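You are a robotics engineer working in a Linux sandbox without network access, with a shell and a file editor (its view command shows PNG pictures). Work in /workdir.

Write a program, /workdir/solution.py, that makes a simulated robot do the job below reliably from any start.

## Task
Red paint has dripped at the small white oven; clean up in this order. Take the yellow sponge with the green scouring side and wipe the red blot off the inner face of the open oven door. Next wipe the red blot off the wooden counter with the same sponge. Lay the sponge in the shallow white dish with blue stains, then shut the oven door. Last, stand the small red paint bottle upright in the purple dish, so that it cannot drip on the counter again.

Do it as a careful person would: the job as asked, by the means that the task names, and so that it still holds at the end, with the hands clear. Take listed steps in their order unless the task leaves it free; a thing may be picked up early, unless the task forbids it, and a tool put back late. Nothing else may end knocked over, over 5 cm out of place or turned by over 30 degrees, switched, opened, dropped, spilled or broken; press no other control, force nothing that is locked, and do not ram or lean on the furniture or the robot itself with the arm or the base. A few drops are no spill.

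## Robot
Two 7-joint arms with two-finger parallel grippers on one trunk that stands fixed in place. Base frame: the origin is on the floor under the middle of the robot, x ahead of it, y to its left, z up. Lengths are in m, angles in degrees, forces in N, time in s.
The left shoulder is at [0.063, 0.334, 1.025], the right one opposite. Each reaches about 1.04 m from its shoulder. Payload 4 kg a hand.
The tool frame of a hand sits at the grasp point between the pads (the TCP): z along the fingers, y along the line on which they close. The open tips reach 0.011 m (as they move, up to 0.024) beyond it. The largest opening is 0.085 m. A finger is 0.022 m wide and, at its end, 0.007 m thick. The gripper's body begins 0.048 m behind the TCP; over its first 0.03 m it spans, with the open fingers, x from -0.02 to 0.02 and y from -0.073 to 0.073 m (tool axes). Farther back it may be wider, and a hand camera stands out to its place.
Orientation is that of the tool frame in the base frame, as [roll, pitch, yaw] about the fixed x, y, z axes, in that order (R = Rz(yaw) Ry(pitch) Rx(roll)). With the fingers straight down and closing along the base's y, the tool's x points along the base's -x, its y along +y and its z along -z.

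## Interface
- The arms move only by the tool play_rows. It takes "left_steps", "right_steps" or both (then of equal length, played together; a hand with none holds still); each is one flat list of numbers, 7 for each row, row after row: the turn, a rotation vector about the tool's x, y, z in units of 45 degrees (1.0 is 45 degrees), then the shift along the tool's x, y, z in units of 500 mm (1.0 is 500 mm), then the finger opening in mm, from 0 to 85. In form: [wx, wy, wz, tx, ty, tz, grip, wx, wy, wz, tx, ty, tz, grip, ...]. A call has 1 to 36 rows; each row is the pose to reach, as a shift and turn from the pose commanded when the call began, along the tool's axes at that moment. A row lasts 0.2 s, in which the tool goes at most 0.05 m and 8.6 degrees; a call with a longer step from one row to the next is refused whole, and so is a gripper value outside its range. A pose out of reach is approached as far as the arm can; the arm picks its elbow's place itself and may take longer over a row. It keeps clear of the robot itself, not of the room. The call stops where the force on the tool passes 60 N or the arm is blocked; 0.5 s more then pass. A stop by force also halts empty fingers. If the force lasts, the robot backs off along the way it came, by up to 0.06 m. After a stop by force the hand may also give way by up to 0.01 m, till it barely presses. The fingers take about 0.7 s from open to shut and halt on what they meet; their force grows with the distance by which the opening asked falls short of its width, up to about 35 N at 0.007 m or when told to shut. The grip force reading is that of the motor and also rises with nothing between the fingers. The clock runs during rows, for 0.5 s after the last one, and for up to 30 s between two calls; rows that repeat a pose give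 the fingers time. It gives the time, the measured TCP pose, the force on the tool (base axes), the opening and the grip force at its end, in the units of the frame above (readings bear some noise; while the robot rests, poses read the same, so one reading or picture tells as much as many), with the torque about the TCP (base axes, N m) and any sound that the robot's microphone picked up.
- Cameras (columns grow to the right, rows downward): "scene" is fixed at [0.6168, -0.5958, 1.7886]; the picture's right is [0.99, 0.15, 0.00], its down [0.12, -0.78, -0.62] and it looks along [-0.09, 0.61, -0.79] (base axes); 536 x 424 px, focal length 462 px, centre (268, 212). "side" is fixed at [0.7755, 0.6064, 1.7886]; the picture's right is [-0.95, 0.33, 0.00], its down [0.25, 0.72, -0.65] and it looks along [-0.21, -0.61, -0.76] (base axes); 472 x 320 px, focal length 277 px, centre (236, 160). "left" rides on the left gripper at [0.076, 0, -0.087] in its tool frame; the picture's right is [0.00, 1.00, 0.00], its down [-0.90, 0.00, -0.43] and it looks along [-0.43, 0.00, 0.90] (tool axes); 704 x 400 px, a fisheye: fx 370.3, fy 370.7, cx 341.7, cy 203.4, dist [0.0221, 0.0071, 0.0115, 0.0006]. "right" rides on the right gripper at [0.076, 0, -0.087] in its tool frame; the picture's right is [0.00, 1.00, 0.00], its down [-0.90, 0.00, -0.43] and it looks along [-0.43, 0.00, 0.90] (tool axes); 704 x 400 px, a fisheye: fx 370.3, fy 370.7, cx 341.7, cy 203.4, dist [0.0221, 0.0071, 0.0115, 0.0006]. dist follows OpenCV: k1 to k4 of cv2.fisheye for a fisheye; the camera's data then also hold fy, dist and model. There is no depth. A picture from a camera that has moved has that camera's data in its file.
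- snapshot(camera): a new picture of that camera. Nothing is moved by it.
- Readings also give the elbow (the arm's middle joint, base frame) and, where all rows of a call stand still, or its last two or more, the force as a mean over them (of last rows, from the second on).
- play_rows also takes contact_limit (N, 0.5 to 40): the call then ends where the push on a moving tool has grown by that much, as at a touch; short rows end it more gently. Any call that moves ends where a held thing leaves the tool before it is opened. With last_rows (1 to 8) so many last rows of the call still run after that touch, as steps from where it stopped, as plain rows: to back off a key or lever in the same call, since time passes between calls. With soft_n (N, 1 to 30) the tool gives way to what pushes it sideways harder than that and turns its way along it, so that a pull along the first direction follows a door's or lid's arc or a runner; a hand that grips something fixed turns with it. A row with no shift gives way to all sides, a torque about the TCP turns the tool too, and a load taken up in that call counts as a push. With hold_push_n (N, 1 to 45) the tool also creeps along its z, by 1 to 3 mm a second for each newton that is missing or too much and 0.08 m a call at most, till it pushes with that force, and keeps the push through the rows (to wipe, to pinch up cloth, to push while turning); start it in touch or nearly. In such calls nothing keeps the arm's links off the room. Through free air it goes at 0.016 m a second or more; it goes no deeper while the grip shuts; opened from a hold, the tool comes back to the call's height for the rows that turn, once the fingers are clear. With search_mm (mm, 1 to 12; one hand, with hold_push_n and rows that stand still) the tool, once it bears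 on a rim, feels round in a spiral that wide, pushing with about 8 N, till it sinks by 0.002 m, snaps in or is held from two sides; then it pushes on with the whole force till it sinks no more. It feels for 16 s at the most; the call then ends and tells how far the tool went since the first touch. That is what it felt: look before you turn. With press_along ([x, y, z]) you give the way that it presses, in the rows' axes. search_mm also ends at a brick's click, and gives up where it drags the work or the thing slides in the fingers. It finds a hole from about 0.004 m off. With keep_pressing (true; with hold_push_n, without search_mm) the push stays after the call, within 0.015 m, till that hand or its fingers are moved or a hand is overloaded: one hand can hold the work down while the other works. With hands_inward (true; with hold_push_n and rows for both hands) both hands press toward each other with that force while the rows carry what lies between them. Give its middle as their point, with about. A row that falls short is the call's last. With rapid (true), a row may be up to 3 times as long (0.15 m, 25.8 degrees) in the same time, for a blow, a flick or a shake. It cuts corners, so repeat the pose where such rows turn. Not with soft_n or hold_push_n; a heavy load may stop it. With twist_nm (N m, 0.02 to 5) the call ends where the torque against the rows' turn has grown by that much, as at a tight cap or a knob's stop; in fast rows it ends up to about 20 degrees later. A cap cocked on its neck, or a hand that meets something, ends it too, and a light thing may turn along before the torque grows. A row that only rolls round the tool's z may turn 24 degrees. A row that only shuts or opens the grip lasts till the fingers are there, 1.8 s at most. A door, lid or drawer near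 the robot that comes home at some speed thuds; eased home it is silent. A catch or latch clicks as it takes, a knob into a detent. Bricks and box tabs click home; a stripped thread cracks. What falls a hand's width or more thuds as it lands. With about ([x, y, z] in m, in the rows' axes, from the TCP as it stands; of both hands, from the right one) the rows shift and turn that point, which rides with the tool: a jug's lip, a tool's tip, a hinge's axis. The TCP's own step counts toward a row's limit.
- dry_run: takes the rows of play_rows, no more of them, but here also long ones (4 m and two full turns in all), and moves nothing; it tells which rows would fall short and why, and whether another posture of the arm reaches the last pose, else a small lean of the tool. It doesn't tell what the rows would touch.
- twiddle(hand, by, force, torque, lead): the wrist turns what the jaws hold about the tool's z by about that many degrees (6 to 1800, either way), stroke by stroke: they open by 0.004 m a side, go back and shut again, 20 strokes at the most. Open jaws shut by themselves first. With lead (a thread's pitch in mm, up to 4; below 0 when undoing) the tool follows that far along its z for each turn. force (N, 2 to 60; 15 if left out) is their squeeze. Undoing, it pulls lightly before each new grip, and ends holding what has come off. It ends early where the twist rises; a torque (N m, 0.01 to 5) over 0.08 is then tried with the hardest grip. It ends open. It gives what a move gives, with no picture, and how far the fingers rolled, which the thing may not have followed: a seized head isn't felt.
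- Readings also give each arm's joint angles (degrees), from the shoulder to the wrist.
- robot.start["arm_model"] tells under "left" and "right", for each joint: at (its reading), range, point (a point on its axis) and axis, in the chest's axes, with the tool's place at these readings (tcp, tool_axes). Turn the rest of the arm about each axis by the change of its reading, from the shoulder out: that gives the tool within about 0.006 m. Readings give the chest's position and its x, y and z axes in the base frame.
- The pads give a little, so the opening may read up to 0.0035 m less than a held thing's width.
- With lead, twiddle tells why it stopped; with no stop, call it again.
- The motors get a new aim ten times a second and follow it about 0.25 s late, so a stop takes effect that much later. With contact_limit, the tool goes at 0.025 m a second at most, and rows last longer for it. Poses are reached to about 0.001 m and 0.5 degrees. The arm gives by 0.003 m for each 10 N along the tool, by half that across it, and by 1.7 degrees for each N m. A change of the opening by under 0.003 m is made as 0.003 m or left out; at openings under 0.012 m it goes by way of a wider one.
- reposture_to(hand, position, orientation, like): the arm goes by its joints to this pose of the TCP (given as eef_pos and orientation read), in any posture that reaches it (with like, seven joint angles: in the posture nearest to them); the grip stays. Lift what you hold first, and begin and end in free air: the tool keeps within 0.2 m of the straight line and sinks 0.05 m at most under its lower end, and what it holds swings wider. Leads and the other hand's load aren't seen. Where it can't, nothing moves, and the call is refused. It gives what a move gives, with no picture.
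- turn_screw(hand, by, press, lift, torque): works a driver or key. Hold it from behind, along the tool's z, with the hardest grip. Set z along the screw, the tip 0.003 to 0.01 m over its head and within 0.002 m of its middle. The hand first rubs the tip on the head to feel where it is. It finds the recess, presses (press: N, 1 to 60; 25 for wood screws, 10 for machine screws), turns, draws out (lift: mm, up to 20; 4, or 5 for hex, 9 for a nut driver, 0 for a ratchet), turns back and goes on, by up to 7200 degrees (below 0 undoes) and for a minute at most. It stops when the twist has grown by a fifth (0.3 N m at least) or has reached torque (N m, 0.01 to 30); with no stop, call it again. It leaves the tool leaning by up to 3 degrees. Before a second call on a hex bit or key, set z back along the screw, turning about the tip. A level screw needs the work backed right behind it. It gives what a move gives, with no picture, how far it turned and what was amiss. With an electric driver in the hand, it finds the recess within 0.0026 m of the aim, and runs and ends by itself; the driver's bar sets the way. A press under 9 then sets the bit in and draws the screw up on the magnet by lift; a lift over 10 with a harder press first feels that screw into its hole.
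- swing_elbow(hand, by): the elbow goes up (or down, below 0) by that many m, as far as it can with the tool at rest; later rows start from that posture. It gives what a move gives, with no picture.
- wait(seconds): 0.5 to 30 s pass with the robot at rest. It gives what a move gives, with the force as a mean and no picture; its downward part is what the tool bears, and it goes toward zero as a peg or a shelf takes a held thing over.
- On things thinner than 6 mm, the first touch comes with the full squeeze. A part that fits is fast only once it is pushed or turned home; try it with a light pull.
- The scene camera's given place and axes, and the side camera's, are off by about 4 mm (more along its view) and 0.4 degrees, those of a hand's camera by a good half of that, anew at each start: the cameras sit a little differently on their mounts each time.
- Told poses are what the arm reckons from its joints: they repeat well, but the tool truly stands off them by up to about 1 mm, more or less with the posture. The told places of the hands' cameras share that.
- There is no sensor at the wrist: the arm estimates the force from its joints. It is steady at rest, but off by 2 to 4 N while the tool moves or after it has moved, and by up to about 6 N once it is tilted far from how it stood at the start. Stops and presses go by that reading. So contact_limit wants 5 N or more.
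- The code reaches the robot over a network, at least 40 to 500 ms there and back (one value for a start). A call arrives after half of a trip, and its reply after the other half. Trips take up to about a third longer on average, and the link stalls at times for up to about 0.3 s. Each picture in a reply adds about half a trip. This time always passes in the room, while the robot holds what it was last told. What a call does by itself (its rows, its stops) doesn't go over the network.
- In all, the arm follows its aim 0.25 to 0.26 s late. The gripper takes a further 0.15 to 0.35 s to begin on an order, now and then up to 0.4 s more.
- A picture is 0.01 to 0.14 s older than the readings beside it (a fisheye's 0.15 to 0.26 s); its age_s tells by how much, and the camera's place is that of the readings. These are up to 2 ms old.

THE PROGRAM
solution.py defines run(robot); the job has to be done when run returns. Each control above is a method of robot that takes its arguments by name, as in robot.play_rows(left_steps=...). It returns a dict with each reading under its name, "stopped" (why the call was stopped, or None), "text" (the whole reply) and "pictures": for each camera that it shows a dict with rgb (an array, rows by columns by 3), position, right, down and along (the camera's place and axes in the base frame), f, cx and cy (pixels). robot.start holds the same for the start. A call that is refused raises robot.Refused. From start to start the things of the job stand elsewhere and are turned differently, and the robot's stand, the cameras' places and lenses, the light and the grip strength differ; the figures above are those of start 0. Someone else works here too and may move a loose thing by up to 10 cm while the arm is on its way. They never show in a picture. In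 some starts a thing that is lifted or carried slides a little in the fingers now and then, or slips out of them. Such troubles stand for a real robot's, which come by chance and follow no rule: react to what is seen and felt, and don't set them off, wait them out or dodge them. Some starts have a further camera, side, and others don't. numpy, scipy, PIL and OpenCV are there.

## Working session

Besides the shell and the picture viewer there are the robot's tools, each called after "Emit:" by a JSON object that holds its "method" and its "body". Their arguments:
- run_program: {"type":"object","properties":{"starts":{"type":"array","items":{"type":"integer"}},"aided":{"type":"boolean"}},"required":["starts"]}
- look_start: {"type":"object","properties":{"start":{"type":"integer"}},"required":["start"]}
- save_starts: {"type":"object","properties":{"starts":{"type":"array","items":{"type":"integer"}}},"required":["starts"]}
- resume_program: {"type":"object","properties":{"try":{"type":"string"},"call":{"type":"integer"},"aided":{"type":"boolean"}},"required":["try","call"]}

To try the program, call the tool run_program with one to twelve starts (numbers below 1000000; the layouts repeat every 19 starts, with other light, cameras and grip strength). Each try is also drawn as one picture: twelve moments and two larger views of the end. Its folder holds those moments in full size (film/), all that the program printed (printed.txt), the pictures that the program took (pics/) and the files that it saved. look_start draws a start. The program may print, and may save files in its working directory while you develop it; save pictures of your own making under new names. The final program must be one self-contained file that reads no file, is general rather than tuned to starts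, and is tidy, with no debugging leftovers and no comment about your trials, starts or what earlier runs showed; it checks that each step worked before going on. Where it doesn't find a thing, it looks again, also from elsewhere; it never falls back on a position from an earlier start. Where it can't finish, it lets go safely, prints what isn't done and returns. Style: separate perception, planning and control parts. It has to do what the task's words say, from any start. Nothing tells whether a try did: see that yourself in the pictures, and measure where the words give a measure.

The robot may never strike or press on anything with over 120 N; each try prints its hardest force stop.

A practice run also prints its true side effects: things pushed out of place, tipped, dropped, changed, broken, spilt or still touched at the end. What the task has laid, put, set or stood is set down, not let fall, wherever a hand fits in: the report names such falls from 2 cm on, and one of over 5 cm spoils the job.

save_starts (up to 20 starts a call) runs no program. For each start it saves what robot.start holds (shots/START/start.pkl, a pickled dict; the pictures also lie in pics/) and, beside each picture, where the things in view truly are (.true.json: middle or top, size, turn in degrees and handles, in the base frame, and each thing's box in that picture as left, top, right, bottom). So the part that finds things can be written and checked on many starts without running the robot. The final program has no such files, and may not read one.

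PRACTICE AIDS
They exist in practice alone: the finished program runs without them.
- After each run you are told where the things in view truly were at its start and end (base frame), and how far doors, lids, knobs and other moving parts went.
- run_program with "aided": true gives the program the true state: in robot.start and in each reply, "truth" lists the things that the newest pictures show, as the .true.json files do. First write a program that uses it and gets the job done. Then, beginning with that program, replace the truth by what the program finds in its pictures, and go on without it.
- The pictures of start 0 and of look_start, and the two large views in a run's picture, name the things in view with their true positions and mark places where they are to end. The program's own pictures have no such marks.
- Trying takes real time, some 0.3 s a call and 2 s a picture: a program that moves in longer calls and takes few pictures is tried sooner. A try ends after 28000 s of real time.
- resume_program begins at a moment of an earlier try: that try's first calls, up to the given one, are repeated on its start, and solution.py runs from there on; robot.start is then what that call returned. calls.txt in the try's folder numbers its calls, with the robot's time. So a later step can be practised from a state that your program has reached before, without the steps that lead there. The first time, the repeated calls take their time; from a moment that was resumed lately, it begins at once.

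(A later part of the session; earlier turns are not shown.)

```bash
cd /workdir && wc -l src/*.py && cat src/p0.py src/p1.py
```

```text
  162 src/base.py
   74 src/dbg.py
   16 src/dev.py
   11 src/e1.py
   35 src/e2.py
   31 src/e3.py
   45 src/e4.py
   15 src/e5.py
  281 src/p0.py
  402 src/p1.py
  274 src/p2.py
  107 src/p3.py
  382 src/p4.py
   28 src/x1.py
   27 src/x2.py
 1890 total
"""Wipe the paint off the oven door and the counter, put the sponge away, shut the door, stow the bottle.

The right hand works with the sponge and shuts the door; the left hand moves the bottle.
The file has five parts: shapes, perception, planning, control, and the job that ties them together.
Lengths are in metres and angles in degrees, in the robot's base frame.
"""
import contextlib
import copy
import functools
import itertools
import math
from dataclasses import dataclass, replace

import cv2
import numpy as np
from scipy.spatial.transform import Rotation

# ======================================================================================
# Shapes: frames, and the sizes of the things and of the hand
# ======================================================================================

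X, Y, Z = np.eye(3)
COUNTER_Z = 0.90
WORK_AREA = ((0.40, 1.00), (-0.70, 0.70))


def unit(v):
    return np.asarray(v, float) / np.linalg.norm(v)


def rot(axis, degrees):
    return Rotation.from_rotvec(unit(axis) * math.radians(degrees)).as_matrix()


def tool_axes(heading, lean):
    """Fingers down, tipped forward by `lean` with the camera on top, pointing toward `heading`."""
    return rot(Z, heading) @ rot(Y, -lean) @ np.diag([1.0, -1.0, -1.0])


def bearing(v):
    return math.degrees(math.atan2(v[1], v[0]))


def wrap(degrees):
    return (degrees + 180) % 360 - 180


def flat_distance(a, b):
    return float(np.hypot(a[0] - b[0], a[1] - b[1]))


def best(options):
    """The option with the highest score, out of (score, option) pairs; None if there is none."""
    return max(options, key=lambda option: option[0], default=(0, None))[1]


class Pose:
    """A rigid frame. `a * b` chains two frames, `a(points)` maps local points outward."""

    def __init__(self, p, R=None):
        self.p = np.array(p, float)
        self.R = np.eye(3) if R is None else np.array(R, float)

    def __mul__(self, other):
        return Pose(self(other.p), self.R @ other.R)

    def __call__(self, points):
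        return np.asarray(points, float) @ self.R.T + self.p

    def local(self, points):
        return (np.asarray(points, float) - self.p) @ self.R

    def inverse(self):
        return Pose(-self.R.T @ self.p, self.R.T)

    def shifted(self, offset):
        return Pose(self.p + offset, self.R)

    def turn_to(self, goal):
        return math.degrees(Rotation.from_matrix(self.R.T @ goal.R).magnitude())

    def is_near(self, other, distance, turn):
        return np.linalg.norm(self.p - other.p) < distance and self.turn_to(other) < turn

    def steps_to(self, goal, step, turn):
        """Poses up to and including `goal`, at most `step` and `turn` apart."""
        spin = Rotation.from_matrix(self.R.T @ goal.R).as_rotvec()
        count = max(1, math.ceil(max(np.linalg.norm(goal.p - self.p) / step, self.turn_to(goal) / turn)))
        return [Pose(self.p + (goal.p - self.p) * share, self.R @ Rotation.from_rotvec(spin * share).as_matrix())
                for share in np.arange(1, count + 1) / count]


def ring(radius, z, count=20):
    angle = np.arange(count) * 2 * np.pi / count
    return np.stack([radius * np.cos(angle), radius * np.sin(angle), np.full(count, z)], 1)


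def box_points(low, high, spacing=0.012):
    """Points on the faces of a box."""
    axes = [np.linspace(a, b, max(2, math.ceil((b - a) / spacing) + 1)) for a, b in zip(low, high)]
    grid = np.stack(np.meshgrid(*axes, indexing="ij"), -1).reshape(-1, 3)
    return grid[(np.isclose(grid, low) | np.isclose(grid, high)).any(1)]


def box_distance(points, low, high):
    """Signed distance from points to a box."""
    excess = np.maximum(np.asarray(low) - points, points - np.asarray(high))
    return np.linalg.norm(np.maximum(excess, 0), axis=-1) + np.minimum(excess.max(-1), 0)


def column_distance(sideways, above):
    """Signed distance to an upright column, from the distances to its wall and to its top."""
    return np.hypot(np.maximum(sideways, 0), np.maximum(above, 0)) + np.minimum(np.maximum(sideways, above), 0)


@dataclass
class Sponge:
    """Its frame sits in the middle of the face it rests on: x along its length, z up."""
    FLAT = (0.090, 0.060, 0.032)
    ON_EDGE = (0.090, 0.032, 0.060)
    ON_END = (0.060, 0.032, 0.090)

    pose: Pose
    size: tuple = FLAT

    @property
    def bounds(self):
        length, width, height = self.size
        return (-length / 2, -width / 2, 0.0), (length / 2, width / 2, height)

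    @property
    def middle(self):
        return self.pose(Z * self.size[2] / 2)

    def outline(self):
        return self.pose(box_points(*self.bounds, spacing=0.016))

    def distance(self, points):
        return box_distance(self.pose.local(points), *self.bounds)


@dataclass
class Bottle:
    """Its frame sits in the middle of its foot, z toward the cap."""
    RADIUS = 0.0175
    HEIGHT = 0.098
    BODY = np.vstack([ring(0.0170, 0.001), ring(0.0170, 0.059)])
    SHOULDER = np.vstack([ring(0.0168, 0.068), ring(0.0110, 0.079)])
    CAP = np.vstack([ring(0.0120, 0.079), ring(0.0120, 0.098)])

    pose: Pose

    @property
    def upright(self):
        return self.pose.R[2, 2] > 0.9

    @property
    def middle(self):
        return self.pose(Z * self.HEIGHT / 2)

    def outline(self):
        return self.pose(np.vstack([self.BODY, ring(self.RADIUS, 0.03), self.SHOULDER, self.CAP]))

    def distance(self, points):
        local = self.pose.local(points)
        return column_distance(np.hypot(local[..., 0], local[..., 1]) - self.RADIUS,
                               np.abs(local[..., 2] - self.HEIGHT / 2) - self.HEIGHT / 2)


@dataclass
class Dish:
    RADIUS = 0.0645
    WHITE_HEIGHT = 0.020
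    PURPLE_HEIGHT = 0.036
    FLOOR = 0.004

    centre: np.ndarray
    height: float

    @property
    def middle(self):
        return self.centre + Z * self.height / 2

    def outline(self):
        return self.centre + np.vstack([ring(self.RADIUS, self.height), ring(0.04, 0.0)])

    def distance(self, points):
        local = points - self.centre
        radial = np.hypot(local[..., 0], local[..., 1])
        inside = self.FLOOR + (self.height - self.FLOOR) * np.clip((radial - 0.043) / 0.016, 0, 1)
        return column_distance(radial - self.RADIUS, local[..., 2] - inside)


@dataclass
class Door:
    """The oven's drop-down door. `hinge` has x into the oven and y along the hinge, to the left."""
    WIDTH = 0.354
    LENGTH = 0.234
    THICKNESS = 0.012
    HINGE_HEIGHT = 0.022
    OPEN = 82.7
    HANDLE = ((-0.228, -0.12, -0.052), (-0.212, 0.12, 0.0))
    OVEN = ((0.004, -0.28, -0.03), (0.33, 0.178, 0.25))

    hinge: Pose
    angle: float = OPEN

    def leaf(self, angle=None):
        """Frame in the leaf's middle plane: x from the free edge toward the hinge, z out of the inner face."""
        return self.hinge * Pose(np.zeros(3), rot(Y, 90 - (self.angle if angle is None else angle)))

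    @property
    def face(self):
        return self.leaf() * Pose(Z * self.THICKNESS / 2)

    @property
    def bounds(self):
        return (-self.LENGTH, -self.WIDTH / 2, -self.THICKNESS / 2), (0.0, self.WIDTH / 2, self.THICKNESS / 2)

    def covers(self, points, inset=0.0):
        local = self.face.local(points)
        return ((np.abs(local[..., 0] + self.LENGTH / 2) < self.LENGTH / 2 - inset)
                & (np.abs(local[..., 1]) < self.WIDTH / 2 - inset))

    def distance(self, points):
        """Distance to the leaf with its handle, or to the oven."""
        on_leaf = self.leaf().local(points)
        return np.min([box_distance(on_leaf, *self.bounds), box_distance(on_leaf, *self.HANDLE),
                       box_distance(self.hinge.local(points), *self.OVEN)], axis=0)


@dataclass
class Blot:
    """Paint on a surface; `pose` sits in its middle, z out of the surface."""
    pose: Pose
    radius: float


class Clutter:
    """The other tall things, as columns over the marked cells of a grid on the work area."""
    HEIGHT = 0.115
    SPACING = 0.004

    def __init__(self, cells):
        self.sideways = (cv2.distanceTransform((~cells).astype(np.uint8), cv2.DIST_L2, 5) - 1) * self.SPACING

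    def distance(self, points):
        cell = np.round((points[..., :2] - np.array(WORK_AREA)[:, 0]) / self.SPACING).astype(int)
        cell = np.clip(cell, 0, np.array(self.sideways.shape) - 1)
        return column_distance(self.sideways[cell[..., 0], cell[..., 1]], points[..., 2] - COUNTER_Z - self.HEIGHT)


def tip_reach(opening):
    """How far the fingertips stand beyond the tool's origin."""
    return 0.024 - 0.013 * (opening / 0.085) ** 2


def finger_parts(opening):
    """Convex pieces of both fingers, each as points in the tool frame."""
    tip, inner = tip_reach(opening), opening / 2
    knuckle = 0.062 + 0.13 * opening
    sections = [(tip, inner, inner + 0.007, 0.011), (tip - 0.012, inner, inner + 0.014, 0.011),
                (tip - 0.037, inner, inner + 0.017, 0.012), (tip - 0.046, inner - 0.002, inner + 0.028, 0.018),
                (-0.060, 0.002, knuckle, 0.020), (-0.085, 0.0, 0.066, 0.028)]
    parts = []
    for side in (1, -1):
        corners = [np.array([[x * half, side * y, z] for x in (-1, 0, 1) for y in (near, (near + far) / 2, far)])
                   for z, near, far, half in sections]
        parts += [np.vstack([a + (b - a) * share for share in np.linspace(0, 1, 4)])
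                  for a, b in zip(corners, corners[1:])]
    return parts


@functools.lru_cache
def hand_points(opening):
    """Points on the whole hand, with its camera and the wrist, in the tool frame."""
    wrist = [ring(0.046, z, 12) for z in np.arange(-0.085, -0.32, -0.025)]
    camera = box_points((0.04, -0.025, -0.125), (0.10, 0.025, -0.075), spacing=0.025)
    return np.vstack(finger_parts(opening) + wrist + [camera])


# ======================================================================================
# Perception: find the things in calibrated pictures by fitting their shapes
# ======================================================================================


def ramp(value, low, high):
    return np.clip((value - low) / (high - low), 0, 1)


class View:
    """One picture with its camera model and colour maps. `hidden` marks what blocks the view."""

    def __init__(self, picture):
        self.position = np.asarray(picture["position"], float)
        self.axes = np.array([picture["right"], picture["down"], picture["along"]], float)
        self.focal = np.array([picture["f"], picture.get("fy", picture["f"])], float)
        self.centre = np.array([picture["cx"], picture["cy"]], float)
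        self.distortion = np.asarray(picture["dist"], float) if picture.get("model") == "fisheye" else None
        self.rgb = cv2.GaussianBlur(np.asarray(picture["rgb"], np.float32) / 255, (0, 0), 0.7)
        self.shape = self.rgb.shape[:2]
        self.log = np.log(self.rgb + 0.03)
        hue, saturation, self.value = cv2.split(cv2.cvtColor(self.rgb, cv2.COLOR_RGB2HSV))

        def tint(middle, half_width, weak, strong, darkest):
            return (ramp(np.abs(wrap(hue - middle)), half_width + 3, half_width - 3)
                    * ramp(saturation, weak, strong) * ramp(self.value, darkest, darkest + 0.04))

        self.red = tint(-1.5, 14.5, 0.25, 0.45, 0.14)
        self.green = tint(125, 45, 0.17, 0.27, 0.05)
        self.yellow = tint(50, 11, 0.43, 0.57, 0.12)
        self.purple = tint(295, 35, 0.13, 0.23, 0.08)
        self.blue = tint(220, 22, 0.32, 0.45, 0.08)
        self.warmth = self.log[..., 0] - self.log[..., 2]
        woody = (self.value > 0.35) & (saturation < 0.45) & (self.warmth > 0.08)
        wood_warmth = np.median(self.warmth[woody]) if woody.any() else 0.3
        self.pale = (ramp(wood_warmth - self.warmth, 0.06, 0.16) * ramp(saturation, 0.25, 0.15)
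                     * ramp(self.value, 0.25, 0.40))
        self.hidden = np.zeros(self.shape, bool)

    def without(self, *bodies):
        """The same view with convex bodies, each given as points, marked as hidden."""
        view = copy.copy(self)
        for points in bodies:
            view.hidden = view.hidden | grow(self.silhouette(points), round(self.focal[0] / 55))
        return view

    def _bend(self, angle):
        return angle * np.polyval(np.r_[self.distortion[::-1], 1.0], angle ** 2)

    def project(self, points):
        local = (np.asarray(points, float) - self.position) @ self.axes.T
        if self.distortion is None:
            scale = 1 / np.maximum(local[..., 2], 1e-2)
        else:
            radial = np.maximum(np.hypot(local[..., 0], local[..., 1]), 1e-9)
            scale = self._bend(np.minimum(np.arctan2(radial, local[..., 2]), 1.5)) / radial
        return local[..., :2] * scale[..., None] * self.focal + self.centre

    def on_plane(self, pixels, plane):
        """Where the rays of these pixels meet the xy plane of a frame."""
        offset = (np.asarray(pixels, float) - self.centre) / self.focal
        if self.distortion is not None:
            radial = np.maximum(np.linalg.norm(offset, axis=-1, keepdims=True), 1e-9)
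            table = np.linspace(0, 1.5, 600)
            offset = offset * np.tan(np.interp(radial, self._bend(table), table)) / radial
        rays = np.concatenate([offset, np.ones(offset.shape[:-1] + (1,))], -1) @ self.axes
        normal = plane.R[:, 2]
        return self.position + rays * ((plane.p - self.position) @ normal / np.minimum(rays @ normal, -1e-3))[..., None]

    def sample(self, image, points, outside=0.0):
        """Values of an image where a two-dimensional array of points shows."""
        pixels = self.project(points).astype(np.float32)
        return cv2.remap(np.asarray(image, np.float32), pixels[..., 0], pixels[..., 1], cv2.INTER_LINEAR,
                         borderMode=cv2.BORDER_CONSTANT, borderValue=(outside,) * 3)

    def sees(self, points):
        return self.sample(~self.hidden, points) > 0.99

    def silhouette(self, points, window=None):
        """Mask of a convex body, over the picture or over a (left, top, right, bottom) window of it."""
        return fill_hull(self.project(points), window or (0, 0, self.shape[1], self.shape[0]))

    def window(self, points):
        pixels = self.project(points)
        size = self.shape[::-1]
        return (*np.clip(pixels.min(0) - 1, 0, size).astype(int), *np.clip(pixels.max(0) + 2, 0, size).astype(int))


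def fill_hull(pixels, window):
    left, top, right, bottom = window
    mask = np.zeros((bottom - top, right - left), np.uint8)
    if mask.size:
        corners = np.round(np.clip(pixels - (left, top), -3000, 3000) * 16).astype(np.int32)
        cv2.fillConvexPoly(mask, cv2.convexHull(corners), 1, cv2.LINE_8, 4)
    return mask > 0


def crop(image, window):
    left, top, right, bottom = window
    return image[top:bottom, left:right]


def disc(radius):
    return cv2.getStructuringElement(cv2.MORPH_ELLIPSE, (2 * radius + 1, 2 * radius + 1))


def grow(mask, radius):
    return cv2.dilate(mask.astype(np.uint8), disc(radius)) > 0


def level(z):
    return Pose(Z * z)


def grid(plane, x_range, y_range, spacing):
    xs, ys = np.meshgrid(np.arange(*x_range, spacing), np.arange(*y_range, spacing), indexing="ij")
    return plane(np.stack([xs, ys, np.zeros_like(xs)], -1))


def patches(mask, least, join=0):
    """Masks of the connected patches with at least `least` cells, the largest first."""
    count, labels = cv2.connectedComponents(grow(mask, join).astype(np.uint8))
    sizes = np.bincount(labels[mask], minlength=count)
    return [(labels == index) & mask for index in np.argsort(-sizes) if index and sizes[index] >= least]


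def climb(score, start, steps, halvings=4):
    """Pattern search for the parameters with the highest score."""
    params, steps = np.array(start, float), np.array(steps, float)
    top = score(params)
    for _ in range(halvings + 1):
        for _ in range(12):
            before = top
            for index, sign in itertools.product(range(len(params)), (1, -1)):
                trial = params.copy()
                trial[index] += sign * steps[index]
                value = score(trial)
                if value > top:
                    params, top = trial, value
            if top == before:
                break
        steps /= 2
    return params, top


def edge_contrast(view, points, outward, width):
    """For each row of edge points: how much brighter it is on their outer side (0 to 1), and the share in view."""
    bright = view.log[..., 0]
    outer, inner = points + outward * width, points - outward * width
    seen = view.sees(outer) & view.sees(inner)
    step = view.sample(bright, outer) - view.sample(bright, inner)
    return (np.tanh(np.maximum(step, 0) / 0.7) * seen).sum(-1) / np.maximum(seen.sum(-1), 1), seen.mean(-1)


def find_door(view):
    """The open door, from the edges of its dark frame. The front and left edges, where the hand works, fix its place."""
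    along, across = np.linspace(-Door.LENGTH + 0.01, -0.03, 12), np.linspace(-0.16, 0.16, 16)
    edges = [(np.stack([across * 0 - Door.LENGTH, across, across * 0], 1), -X)]
    edges += [(np.stack([along, along * 0 + side * Door.WIDTH / 2, along * 0], 1), side * Y) for side in (1, -1)]

    def door_at(x, y, yaw):
        return Door(Pose((x, y, COUNTER_Z + Door.HINGE_HEIGHT), rot(Z, yaw)))

    def contrasts(door, width, shifts=np.zeros((1, 3))):
        face = door.face
        found = [edge_contrast(view, face(points) + shifts[:, None], face.R @ outward, width)
                 for points, outward in edges]
        return np.array([contrast * ramp(share, 0.15, 0.4) for contrast, share in found])

    shifts = grid(level(0), (0.62, 1.02), (-0.6, 0.6), 0.008).reshape(-1, 3)
    rough = {yaw: contrasts(door_at(0, 0, yaw), 0.012, shifts).mean(0) for yaw in range(-20, 21, 4)}
    yaw = max(rough, key=lambda key: rough[key].max())
    params = (*shifts[rough[yaw].argmax()][:2], yaw)
    for width in (0.008, 0.004, 0.002):
        params, _ = climb(lambda v: contrasts(door_at(*v), width)[:2].mean(), params, (width, width, 1))
    door = door_at(*params)
    return door if min(contrasts(door, 0.004)[:2].min(), contrasts(door, 0.014).min()) > 0.4 else None


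def oven_mask(view, door):
    return view.silhouette(door.hinge(box_points(*Door.OVEN, spacing=0.05)))


def leaf_mask(view, door):
    return view.silhouette(door.leaf()(box_points(*door.bounds, spacing=0.03)))


def sponge_fitter(view, cover):
    """A function that rates a guess of the sponge: 1 if it explains all that is green or yellow near it."""
    colour = np.maximum(view.green, view.yellow)
    evidence = np.where(view.hidden | cover, colour * (colour > 0.5), 2 * colour - 1)

    def overlap(sponge):
        points = sponge.pose(box_points(*sponge.bounds, spacing=0.045) * (0.97, 0.97, 1))
        window = view.window(points)
        return float(crop(evidence, window)[view.silhouette(points, window)].sum())

    return overlap, colour


def find_sponge(view, door, dishes=()):
    """The sponge on the counter, on the door or in a dish; part of it may be under the door."""
    no_cover = np.zeros(view.shape, bool)
    under_door = sponge_fitter(view, leaf_mask(view, door))
    in_the_open = sponge_fitter(view, no_cover)
    colour = in_the_open[1] * ~oven_mask(view, door)
    places = grid(level(COUNTER_Z + 0.04), *WORK_AREA, 0.003)
    green = view.sample(view.green, places) > 0.5
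    found = []
    for patch in patches(view.sample(colour, places) > 0.5, least=90, join=1)[:6]:
        if patch.sum() > 2000 or not (green[patch].mean() > 0.08 or patch.sum() > 350):
            continue
        seed = places[patch].mean(0)
        ground = level(COUNTER_Z + 0.007 * any(flat_distance(seed, dish.centre) < 0.04 for dish in dishes))
        supports = [(ground, under_door[0])] if not door.covers(seed, 0.03) else []
        if door.covers(seed, -0.01) and door.angle > 60:
            supports.append((door.face, in_the_open[0]))
        fits = []
        for (plane, overlap), size in itertools.product(supports, (Sponge.FLAT, Sponge.ON_EDGE, Sponge.ON_END)):
            start = plane.local(view.on_plane(view.project(seed), plane * level(size[2] * 0.8)))

            def sponge_at(v, plane=plane, size=size):
                return Sponge(plane * Pose((v[0], v[1], 0), rot(Z, v[2])), size)

            def score(v, overlap=overlap, sponge_at=sponge_at):
                return overlap(sponge_at(v))

            rough = max((climb(score, (start[0], start[1], yaw), (0.01, 0.01, 8), 1) for yaw in range(0, 180, 45)),
                        key=lambda fit: fit[1])
            params, top = climb(score, rough[0], (0.003, 0.003, 3), 3)
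            fits.append((top * (1.0 if size == Sponge.FLAT else 0.96), sponge_at(params)))
        if fits:
            top, sponge = max(fits, key=lambda fit: fit[0])
            mask = view.silhouette(sponge.outline())
            quality = top / max((colour * grow(mask, 12)).sum(), 0.35 * mask.sum(), 1)
            if quality > 0.6:
                found.append((quality + 0.5 * min(green[patch].mean(), 0.4), sponge))
    return best(found)


def bottle_colours(view, bottle):
    """The pixels in view of a guess of the bottle: redness on its body and shoulder, whiteness on its cap."""
    body, shoulder, cap = (bottle.pose(part) for part in (Bottle.BODY, Bottle.SHOULDER, Bottle.CAP))
    window = view.window(np.vstack([body, cap]))
    seen, red, pale = (crop(image, window) for image in (~view.hidden, view.red, view.pale))
    on_body, on_shoulder, on_cap = (view.silhouette(part, window) & seen for part in (body, shoulder, cap))
    if bottle.pose.local(view.position)[2] > 0.07:
        on_shoulder &= ~on_cap
        on_body &= ~(on_cap | on_shoulder)
    else:
        on_shoulder &= ~on_body
        on_cap &= ~(on_body | on_shoulder)
    return red[on_body], red[on_shoulder], (pale - red)[on_cap]


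def bottle_overlap(view, bottle):
    """How many pixels speak for a guess of the bottle. A label may hide much of the body's red."""
    body, shoulder, cap = bottle_colours(view, bottle)
    return float((1.2 * body - 0.2).sum() + (2.5 * shoulder - 1.0).sum() + (1.5 * cap - 0.6).sum())


def find_bottle(view, door, dishes=()):
    """The red bottle, upright or lying."""
    places = grid(level(COUNTER_Z + 0.04), *WORK_AREA, 0.002)
    red = view.sample(view.red * ~(oven_mask(view, door) | leaf_mask(view, door) | view.hidden), places) > 0.6
    found = []
    for patch in patches(red, least=25, join=6)[:5]:
        seed = places[patch].mean(0)
        ground = COUNTER_Z + Dish.FLOOR * any(flat_distance(seed, dish.centre) < 0.04 for dish in dishes)

        def upright(v, ground=ground):
            return Bottle(Pose((v[0], v[1], ground)))

        def lying(v, ground=ground):
            axes = rot(Z, v[2]) @ rot(Y, 90)
            return Bottle(Pose((v[0], v[1], ground + Bottle.RADIUS) - axes[:, 2] * 0.038, axes))

        def spot(z, seed=seed):
            return view.on_plane(view.project(seed), level(COUNTER_Z + z))[:2]

        guesses = [(upright, spot(z), (0.006, 0.006)) for z in (0.02, 0.045, 0.07)]
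        guesses += [(lying, (*spot(0.02), yaw), (0.006, 0.006, 12)) for yaw in range(0, 360, 60)]
        rough = [(*climb(lambda v: bottle_overlap(view, model(v)), start, steps, 1), model, steps)
                 for model, start, steps in guesses]
        params, _, model, steps = max(rough, key=lambda fit: fit[1])
        params, _ = climb(lambda v: bottle_overlap(view, model(v)), params, np.array(steps) / 3, 3)
        _, shoulder, cap = bottle_colours(view, model(params))
        if min(shoulder.size, cap.size) > 20 and min(shoulder.mean(), cap.mean()) > 0.45:
            found.append((shoulder.mean() + cap.mean(), model(params)))
    return best(found)


def rim_response(view, places, spacing, least_in_view):
    """For each place: how much of a circle of a dish's radius round it follows edges in the picture."""
    image = view.sample(view.log, places)
    seen = ~grow(~view.sees(places), 2)
    dx, dy = (cv2.Sobel(image, cv2.CV_32F, *order, ksize=3, scale=1 / 8) for order in ((0, 1), (1, 0)))
    cos2, sin2 = (dx * dx - dy * dy).sum(-1), (2 * dx * dy).sum(-1)
    weight = seen / (np.hypot(cos2, sin2) + 0.03 ** 2)
    reach = int(Dish.RADIUS / spacing) + 4
    kx, ky = np.mgrid[-reach:reach + 1, -reach:reach + 1] * spacing
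    band = np.exp(-0.5 * ((np.hypot(kx, ky) - Dish.RADIUS) / 0.0015) ** 2)
    band, angle = band / band.sum(), np.arctan2(ky, kx)

    def convolve(values, kernel):
        return cv2.filter2D(values.astype(np.float32), -1, kernel.astype(np.float32), borderType=cv2.BORDER_CONSTANT)

    response = convolve(cos2 * weight, band * np.cos(2 * angle)) + convolve(sin2 * weight, band * np.sin(2 * angle))
    return response / np.maximum(convolve(seen, band), least_in_view)


def find_dish(view, height):
    """The white or the purple dish, by its rim and its colour. Most of it has to be in view."""
    spacing = 0.0015
    places = grid(level(COUNTER_Z + height - 0.001), *WORK_AREA, spacing)
    seen = view.sees(places).astype(np.float32)

    def share_inside(values):
        return cv2.blur(view.sample(values, places) * seen, (50, 50)) / (cv2.blur(seen, (50, 50)) + 0.01)

    if height == Dish.PURPLE_HEIGHT:
        colour = ramp(share_inside(view.purple), 0.15, 0.4)
    else:
        stains = (cv2.blur(view.warmth, (31, 31)) - view.warmth > 0.05) & (view.warmth < 0.05) & (view.value > 0.2)
        colour = ramp(share_inside(stains), 0.005, 0.04) * ramp(share_inside(view.purple + view.blue), 0.5, 0.3)
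    score = colour * rim_response(view, places, spacing, 0.8)
    peak = np.unravel_index(score.argmax(), score.shape)
    DBG["dish"] = score[peak]
    return Dish(np.r_[places[peak][:2], COUNTER_Z], height) if score[peak] > 0.5 else None


def still_there(view, dish):
    """Whether a dish's rim shows where it was found before; a third of it in view is enough."""
    spacing = 0.0015
    places = grid(Pose(dish.centre + Z * (dish.height - 0.001)), (-0.09, 0.09), (-0.09, 0.09), spacing)
    close = np.linalg.norm(places[..., :2] - dish.centre[:2], axis=-1) < 0.009
    DBG["there"] = rim_response(view, places, spacing, 0.33)[close].max()
    return rim_response(view, places, spacing, 0.33)[close].max() > 0.35

DBG = {}

def find_blot(view, surface, allowed):
    """The patch of a surface that holds the most red; `allowed` tells which points belong to the surface."""
    spacing = 0.001
    corners = surface.local(np.array([[x, y, surface.p[2]] for x in WORK_AREA[0] for y in WORK_AREA[1]]))
    places = grid(surface, *zip(corners.min(0)[:2], corners.max(0)[:2]), spacing)
    red = view.sample(view.red * ~view.hidden, places) * allowed(places)
    log = view.sample(view.log, places)
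    found = []
    for patch in patches(red > 0.3, least=60, join=4):
        middle, radius = cv2.minEnclosingCircle(np.argwhere(patch).astype(np.float32))
        reds, greens, blues = log[patch].T
        if radius * spacing < 0.045 and abs(np.median(blues - greens)) < 0.2:
            blot = Blot(Pose(places[round(middle[0]), round(middle[1])], surface.R), radius * spacing)
            found.append((np.sum((reds - greens) ** 2), blot))
    return best(found)


def red_marks(view, places):
    """For a fine grid on a surface: which cells are redder than their surroundings, and which are in view."""
    rgb = view.sample(view.rgb, places)
    usual = cv2.medianBlur(np.round(rgb * 255).astype(np.uint8), 41) / np.float32(255)
    red, green, blue = np.moveaxis(rgb - usual, -1, 0)
    seen = ~grow(~view.sees(places), 6)
    return (np.minimum(red - green, red - 2 * green + blue) > 0.04) & seen, seen


def find_clutter(view, door):
    """The tall things beside the oven that have no part in the job: dark grey lids, and the feet of blue housings."""
    def beside_oven(places):
        below = door.hinge.local(view.on_plane(view.project(places), level(COUNTER_Z)))
        return view.sees(places) & (below[..., 0] > -Door.LENGTH - 0.05) & (below[..., 1] > Door.WIDTH / 2 + 0.08)

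    tops, feet = (grid(level(COUNTER_Z + z), *WORK_AREA, Clutter.SPACING) for z in (0.10, 0.01))
    brightness = view.sample(view.value, tops)
    dark = brightness < 0.55 * np.percentile(brightness[view.sees(tops)], 70)
    grey = view.sample(np.ptp(view.rgb, axis=-1) / (view.value + 0.02), tops) < 0.22
    lids = cv2.morphologyEx((dark & grey & beside_oven(tops)).astype(np.uint8), cv2.MORPH_CLOSE, disc(2))
    cells = cv2.morphologyEx(lids, cv2.MORPH_OPEN, disc(4)) > 0
    for housing in patches((view.sample(view.blue, feet) > 0.4) & beside_oven(feet), least=150, join=2):
        cells |= fill_hull(np.argwhere(housing)[:, ::-1], (0, 0, *cells.shape[::-1]))
    return Clutter(cells)


def refit_held(view, hand, thing):
    """A thing in the fingers, moved to where it shows if it has clearly slid along the pads or swung about them."""
    if isinstance(thing, Sponge):
        waist = thing.pose(box_points((-0.028, -0.04, 0.0), (0.028, 0.04, thing.size[2])))
        overlap = sponge_fitter(view, view.silhouette(waist))[0]
    else:
        def overlap(bottle):
            return bottle_overlap(view, bottle)
    area = (view.silhouette(thing.outline()) & ~view.hidden).sum()

    def moved(v):
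        return replace(thing, pose=hand * Pose((v[0], 0, v[1]), rot(Y, v[2])) * hand.inverse() * thing.pose)

    params, top = climb(lambda v: overlap(moved(v)) / area, (0, 0, 0), (0.004, 0.004, 4), 2)
    DBG["gain"] = (top, top - overlap(thing) / area, params)
    return moved(params) if top > max(0.2, overlap(thing) / area + 0.15) else thing
```

```bash
cd /workdir && cat src/p2.py src/p3.py
```

```text
# ======================================================================================
# Planning: choose hand poses that the arm reaches and that keep clear of everything else
# ======================================================================================

SHOULDERS = {"left": np.array([0.063, 0.334, 1.025]), "right": np.array([0.063, -0.334, 1.025])}
UPPER_ARM, FOREARM, WRIST_TO_TOOL = 0.4208, 0.3143, 0.3095
LOOKOUTS = {"left": Pose((0.54, 0.34, 1.23), tool_axes(0, 32)), "right": Pose((0.54, -0.18, 1.23), tool_axes(0, 32))}
WIDE, SHUT = 0.085, 0.0
SPONGE_OPEN, SPONGE_HOLD = 0.076, 0.040
BOTTLE_OPEN, BOTTLE_HOLD = 0.060, 0.026
SPONGE_TILT = 10
HOVER = 0.05


@dataclass
class Room:
    """What is known of the things on the counter. A thing that is in a hand is not listed."""
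    door: Door = None
    clutter: Clutter = None
    white: Dish = None
    purple: Dish = None
    sponge: Sponge = None
    bottle: Bottle = None

    @property
    def dishes(self):
        return [dish for dish in (self.white, self.purple) if dish]

    def without(self, *names):
        return replace(self, **dict.fromkeys(names))

    def clearance(self, poses, body):
        """Least distance from the things to a body, given as points in the tool frame, at any of these poses."""
        points = np.vstack([pose(body) for pose in poses])
        return min((thing.distance(points).min() for thing in vars(self).values() if thing), default=1.0)

    def over_counter(self, point):
        """Whether a point lies safely behind the counter's edge, up to which the open door reaches."""
        return self.door.hinge.local(point)[0] > -Door.LENGTH


@dataclass
class Grasp:
    """`hand` grips `thing`; `slide` then brings it out from under the door."""
    hand: Pose
    thing: object
    slide: np.ndarray
    clearance: float


def within_reach(side, *poses):
    """Whether the arm gets to the poses with its elbow up, and its wrist within its bend and roll."""
    for pose in poses:
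        line = pose(-Z * WRIST_TO_TOOL) - SHOULDERS[side]
        span = np.linalg.norm(line)
        if not 0.30 < span < 0.715:
            return False
        along = (UPPER_ARM ** 2 - FOREARM ** 2 + span ** 2) / (2 * span)
        elbow = line * along / span + unit(Z - line * line[2] / span ** 2) * math.sqrt(UPPER_ARM ** 2 - along ** 2)
        bend = math.degrees(math.acos(np.clip(unit(line - elbow) @ pose.R[:, 2], -1, 1)))
        roll = wrap(bearing(pose.R[:, 1]) + 90 - bearing(line))
        if bend > 108 or abs(roll) > 140:
            return False
    return True


def body_points(opening, load=None):
    """The hand with what it holds."""
    return np.vstack([hand_points(opening), load.outline()]) if load else hand_points(opening)


def plan_route(room, start, goal, body):
    """Waypoints up, across and down, no higher than is needed."""
    for floor in min(start.p[2], goal.p[2]) + np.arange(0, 0.35, 0.01):
        first, second = (pose.shifted(Z * max(floor - pose.p[2], 0)) for pose in (start, goal))
        across = [first] + first.steps_to(second, 0.012, 5)
        if min(pose(body)[:, 2].min() for pose in across) > COUNTER_Z + 0.015 and room.clearance(across, body) > 0.015:
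            break
    return [first, second, goal]


def plan_vantage(room, side, body, point, height, back, heading=0):
    """A pose from which the hand's camera sees a point ahead of the fingers."""
    for rise, extra in itertools.product((0, 0.03, 0.06, 0.1, 0.15), (0, 0.03, 0.06, 0.1)):
        place = np.array([point[0], point[1], COUNTER_Z + height + rise]) - rot(Z, heading) @ X * (back + extra)
        pose = Pose(place, tool_axes(heading, 30 + 100 * extra))
        if within_reach(side, pose) and room.clearance([pose], body) > 0.02:
            return pose
    return LOOKOUTS[side]


def leans_to_reach(side, dish, leans):
    """Those leans of the hand with which it gets to a dish; a far dish takes a flat hand."""
    above = dish.centre + Z * (dish.height + 0.09)
    return [lean for lean in leans
            if within_reach(side, Pose(above, tool_axes(bearing(above - SHOULDERS[side]), lean)))]


def plan_sponge_grasp(room, sponge, hand_now=LOOKOUTS["right"]):
    """A grip across the sponge's middle with room for the open fingers; None if there is none."""
    room, options = room.without("sponge"), []
    leftward = room.door.hinge.R[:, 1]
    outline = sponge.outline()
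    sheltered = outline[room.door.covers(outline, -0.006) & (room.door.face.local(outline)[:, 2] < -0.005)]
    slide = leftward * (Door.WIDTH / 2 + 0.008 - room.door.hinge.local(sheltered)[:, 1].min(initial=Door.WIDTH / 2 + 0.008))
    if slide.any() and room.without("door").clearance([Pose(slide * share) for share in (0.5, 1)], outline) < 0.003:
        return None
    opening = sponge.size[1] + 0.016
    leans = [lean - SPONGE_TILT for lean in leans_to_reach("right", room.white, np.arange(20, 51, 10) + SPONGE_TILT)]
    for flip, lean in itertools.product((0, 180), leans):
        frame, axes = sponge.pose * Pose(np.zeros(3), rot(Z, flip)), tool_axes(0, lean)
        hand = frame * Pose(Z * 0.018 - axes[:, 2] * tip_reach(SPONGE_HOLD), axes)
        poses = [hand.shifted(Z * rise) for rise in np.arange(0, HOVER + 0.011, 0.015)] + [hand.shifted(slide)]
        if within_reach("right", *poses):
            clearance = room.clearance(poses, hand_points(opening))
            score = min(clearance, 0.01) - 2e-4 * abs(lean - 30) - 5e-5 * hand_now.turn_to(hand)
            options.append((score, Grasp(hand, replace(sponge, pose=frame), slide, clearance)))
    grasp = best(options)
    return grasp if grasp and grasp.clearance > 0.004 else None


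def ways_out(room, sponge, blots):
    """Straight slides after which the sponge can be gripped, clear of the paint and of the counter's edge."""
    outline = sponge.outline()
    top_face = outline[outline[:, 2] > outline[:, 2].max() - 0.02]
    for heading in range(0, 360, 15):
        way = rot(Z, heading) @ X
        for length in np.arange(0.01, 0.121, 0.01):
            moved = replace(sponge, pose=sponge.pose.shifted(way * length))
            on_paint = any(moved.distance(blot.pose.p) < blot.radius + 0.006 for blot in blots)
            toward_edge = way[0] < -0.01 and not room.over_counter(moved.middle)
            if on_paint or toward_edge or room.clearance([Pose(way * length)], top_face) < 0.002:
                break
            grasp = not room.door.covers(moved.middle, -0.02) and plan_sponge_grasp(room, moved)
            if grasp and grasp.clearance > 0.011:
                yield way, length + 0.006
                break


def plan_drag(room, sponge, blots):
    """Shut fingers press on a sponge that cannot be gripped and draw it into the open: (hand pose, shift).

    Pressed less than about its height behind its leading edge, the sponge rolls instead of sliding.
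    """
    room, options = room.without("sponge"), []
    half = np.array(sponge.size[:2]) / 2
    spots = list(itertools.product(*(np.linspace(0.012 - extent, extent - 0.012, 9) for extent in half)))
    for way, length in ways_out(room, sponge, blots):
        course = (way @ sponge.pose.R)[:2]
        for spot, side_lean in itertools.product(spots, (25, 40, 0)):
            lead = ((half - np.sign(course) * spot) / (np.abs(course) + 1e-6)).min()
            score = min(lead, 0.043) - 0.1 * length - 0.15 * np.linalg.norm(spot) - 2e-5 * abs(side_lean - 25)
            options.append((score, spot, side_lean, way * (length if lead > 0.036 else min(length, 0.022))))

    @functools.cache
    def press(spot, side_lean):
        axes = rot(X, -side_lean) @ tool_axes(0, 12)
        hand = Pose(sponge.pose((*spot, sponge.size[2] - 0.007)) - axes[:, 2] * tip_reach(SHUT), axes)
        return hand if is_free([hand.shifted(Z * rise) for rise in np.arange(0, HOVER + 0.001, 0.01)]) else None

    def is_free(poses):
        return within_reach("right", *poses) and room.clearance(poses, hand_points(SHUT)) > 0.007

    for _, spot, side_lean, shift in sorted(options, key=lambda option: -option[0]):
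        hand = press(spot, side_lean)
        if hand and is_free([hand.shifted(shift * share) for share in (0.25, 0.5, 0.75, 1)]):
            return hand, shift
    return None


def plan_strokes(room, spot, sponge):
    """Hand poses that rub the held sponge to and fro over a spot, in three lanes. The first is on the spot."""
    options = []
    for heading, swing, lane in itertools.product(range(-90, 91, 15), (0.03, 0.018), (0.016, 0.006)):
        frame = spot * Pose(np.zeros(3), rot(Z, heading))
        offsets = [(0, 0)] + [(x * lane, y * swing) for x in (0, -1, 1) for y in (1, -1, 1, -1)] + [(0, 0)]
        poses = [frame * Pose((x, y, 0)) * sponge.pose.inverse() for x, y in offsets]
        extremes = [poses[index] for index in (5, 6, 9, 10)] + [poses[0].shifted(Z * HOVER)]
        if within_reach("right", *extremes):
            upper_half = sponge.outline()[sponge.pose.local(sponge.outline())[:, 2] > 0.02]
            clearance = room.clearance(extremes, np.vstack([hand_points(SPONGE_HOLD), upper_half]))
            options.append((min(clearance, 0.012) + 0.1 * (swing + lane) - 2e-5 * abs(heading), poses))
    return best(options)


def plan_inspections(room, spot, sponge):
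    """Hand poses that hold the sponge to either side of a spot, so that the camera sees the spot past it."""
    body = body_points(SPONGE_HOLD, sponge)
    for side, heading in ((-1, 0), (1, 0), (-1, 30), (1, 30)):
        for rise in np.arange(0.09, 0.24, 0.015):
            pose = spot * Pose(np.zeros(3), rot(Z, heading)) * Pose((0, side * 0.125, rise), tool_axes(0, 24))
            if within_reach("right", pose) and room.clearance([pose], body) > 0.018:
                yield pose
                break


def room_to_let_go(room, side, hand, opening):
    """The clearance with which the hand gets down to a pose and opens there; 0 if it does not get there."""
    poses, body = [hand, hand.shifted(Z * HOVER)], hand_points(opening)
    body = body[body[:, 2] < -0.02]
    if not within_reach(side, *poses) or hand(body)[:, 2].min() < COUNTER_Z + 0.008:
        return 0.0
    return max(room.clearance(poses, body), 0.0)


def plan_setting(room, side, hand_now, load, place, opening):
    """The hand pose that sets a held thing upright on a place; None if there is none.

    For a far place the sponge may go down with its rear edge first.
    """
    options = []
    own_heading = bearing(load.pose.inverse().R[:, 1]) + 90
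    tilts = (0, SPONGE_TILT / 2, SPONGE_TILT, SPONGE_TILT + 5) if isinstance(load, Sponge) else (0,)
    for heading, tilt in itertools.product(range(-120, 121, 10), tilts):
        hand = Pose(place, rot(Z, heading) @ rot(Y, -tilt) @ rot(Z, -own_heading)) * load.pose.inverse()
        hand = hand.shifted(Z * (place[2] - hand(load.outline())[:, 2].min()))
        clearance = room_to_let_go(room, side, hand, opening)
        if clearance:
            options.append((min(clearance, 0.02) - 1e-4 * hand_now.turn_to(hand) - 8e-4 * tilt, hand))
    return best(options)


def plan_aside(room, side, hand_now, load, opening):
    """The hand pose that sets a held thing on a bare place of the counter, upright if the grip allows it.

    Otherwise it is laid down with its top toward the robot, where the next grip can turn it upright.
    """
    places = grid(room.door.hinge * level(-Door.HINGE_HEIGHT), (-0.20, -0.08), (0.25, 0.70), 0.025).reshape(-1, 3)
    places = sorted(places, key=lambda place: 0.1 * flat_distance(place, hand_now.p)
                    - min(room.clearance([Pose(place)], [Z * 0.02]), 0.09))[:12]
    for place in places:
        hand = plan_setting(room, side, hand_now, load, place, opening)
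        if hand:
            return hand
    options = []
    for (rank, place), turn in itertools.product(enumerate(places), range(-150, 151, 15)):
        turned = Pose(np.zeros(3), rot(Z, turn) @ hand_now.R)
        hand = turned.shifted(place - (*turned(load.middle)[:2], turned(load.outline())[:, 2].min()))
        if room_to_let_go(room, side, hand, opening) > 0.01 and within_reach(side, *hand_now.steps_to(hand, 1, 30)):
            options.append((-(hand * load.pose).R[0, 2] - 0.02 * rank, hand))
    return best(options)


def door_push(door, angle):
    """The pose in which the shut fingertips bear on the outside of the door's left corner at an angle of the door."""
    axes = door.hinge.R @ tool_axes(-20, 45)
    corner = door.leaf(angle)((-Door.LENGTH + 0.016, Door.WIDTH / 2 - 0.02, -Door.THICKNESS / 2))
    return Pose(corner - axes @ (0.011, 0, tip_reach(SHUT)), axes)


def plan_bottle_grasp(room, bottle):
    """A grip across the bottle's body; None if there is no room for one.

    A lying bottle is best taken with the hand slanting over its cap, since that grip can turn it upright.
    """
    room, options = room.without("bottle"), []
    if bottle.upright:
        station, depth = 0.06, 0.010
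        grips = [(heading, lean, 1e-4 * abs(heading + 10) + 3e-4 * abs(lean - 30))
                 for heading in range(-80, 81, 10) for lean in leans_to_reach("left", room.purple, range(10, 61, 10))]
    else:
        station, depth, cap = 0.045, 0.014, bearing(bottle.pose.R[:, 2])
        grips = [(cap + 180, 45, 0.0), (cap, -25, 0.002), (cap, 0, 0.014), (cap + 180, 0, 0.014), (cap, 25, 0.016)]
    for heading, lean, cost in grips:
        axes = tool_axes(heading, lean)
        hand = Pose(bottle.pose(Z * station) - axes[:, 2] * depth, axes)
        poses = [hand * Pose(-Z * back) for back in (0, 0.025, 0.05, 0.075)]
        if within_reach("left", *poses):
            clearance = room.clearance(poses, hand_points(BOTTLE_OPEN))
            if clearance > 0.001:
                options.append((min(clearance, 0.02) - cost, Grasp(hand, bottle, np.zeros(3), clearance)))
    return best(options)


# ======================================================================================
# Control: drive one arm through poses and read what it feels
# ======================================================================================


class Unfinished(Exception):
    """A step of the job cannot be done."""


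class Mishap(Exception):
    """Something unforeseen broke off a motion; the step has to look again and start over."""


class Arm:
    """One arm with its gripper and camera. `load` is what it holds, with its pose in the tool frame."""
    ROWS_PER_CALL = 36
    TURN_PER_ROW = 7.5

    def __init__(self, robot, side):
        self.robot, self.side = robot, side
        self.opening = WIDE
        self.load = None
        self._read(robot.start)

    def _read(self, reply):
        axes = Rotation.from_euler("xyz", reply[f"{self.side}_orientation"], degrees=True).as_matrix()
        self.pose = Pose(reply[f"{self.side}_eef_pos"], axes)
        self.gap = reply[f"{self.side}_finger_gap"]
        self.squeeze = reply[f"{self.side}_gripper_force"]
        self.stopped = reply.get("stopped")
        self.clicked = "click" in reply.get("text", "").partition("heard:")[2]

    def _play(self, goals, step, rest=0, **options):
        """Go through the goals in rows of at most `step`, then stand still for `rest` rows."""
        poses = [pose for start, goal in zip([self.pose, *goals], goals)
                 for pose in start.steps_to(goal, step, self.TURN_PER_ROW)]
        poses += poses[-1:] * rest
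        rows = []
        for pose in poses[:self.ROWS_PER_CALL]:
            change = self.pose.inverse() * pose
            rows += [*Rotation.from_matrix(change.R).as_rotvec(degrees=True) / 45, *change.p / 0.5, self.opening * 1000]
        self._read(self.robot.play_rows(**{f"{self.side}_steps": [float(value) for value in rows]}, **options))
        if self.load and not self.feels_load():
            self.load, self.opening = None, self.opening + 0.03
            raise Mishap("what the hand held has slipped out")
        if not self.stopped and len(poses) > self.ROWS_PER_CALL:
            self._play(poses[self.ROWS_PER_CALL:], step, **options)

    def feels_load(self):
        return self.squeeze > 1.5

    @property
    def body(self):
        return body_points(max(self.opening, self.gap if not self.load else 0), self.load)

    @property
    def held(self):
        """The load in the base frame."""
        return replace(self.load, pose=self.pose * self.load.pose)

    def unfold(self, pose):
        """Go to a pose by the joints, into the posture with the elbow up and the wrist in the middle of its roll."""
        swing = bearing(pose.p - SHOULDERS[self.side])
        self._read(self.robot.reposture_to(
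            hand=self.side, position=pose.p.tolist(), like=[swing, 15, 0, 70, 0, 65, -swing],
            orientation=Rotation.from_matrix(pose.R).as_euler("xyz", degrees=True).tolist()))

    def move(self, *goals, step=0.035):
        """Move through free air and make sure that the hand arrives."""
        self._play(goals, step, rest=1)
        if not self.stopped and np.linalg.norm(self.pose.p - goals[-1].p) > 0.004:
            self._play(goals[-1:], step, rest=1)
        if self.stopped or np.linalg.norm(self.pose.p - goals[-1].p) > 0.012:
            raise Mishap(f"the {self.side} arm did not get where it should")

    def feel(self, goal, force):
        """Creep toward a pose; tells whether a touch of that force ended the motion."""
        self._play([goal], 0.004, contact_limit=force)
        return bool(self.stopped)

    def rub(self, goals, push, into):
        """Go through the goals while pressing along a direction with a steady force."""
        self._play(goals, 0.012, hold_push_n=push, press_along=(self.pose.R.T @ into).tolist())
        if self.stopped:
            raise Mishap("the wiping was stopped")

    def set_fingers(self, opening):
        self.opening = opening
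        self._play([self.pose], 0.01, rest=3)

    def take(self, thing, opening):
        """Close the fingers on a thing; tells whether they hold it."""
        self.set_fingers(opening)
        if self.feels_load():
            self.load = replace(thing, pose=self.pose.inverse() * thing.pose)
        return self.feels_load()

    def release(self, opening):
        self.load = None
        self.set_fingers(opening)

    def look(self):
        """A view from the hand's camera, with the fingers marked as hidden."""
        view = View(self.robot.snapshot(camera=self.side)["pictures"][self.side])
        return view.without(*(self.pose(part) for part in finger_parts(self.gap)))
```

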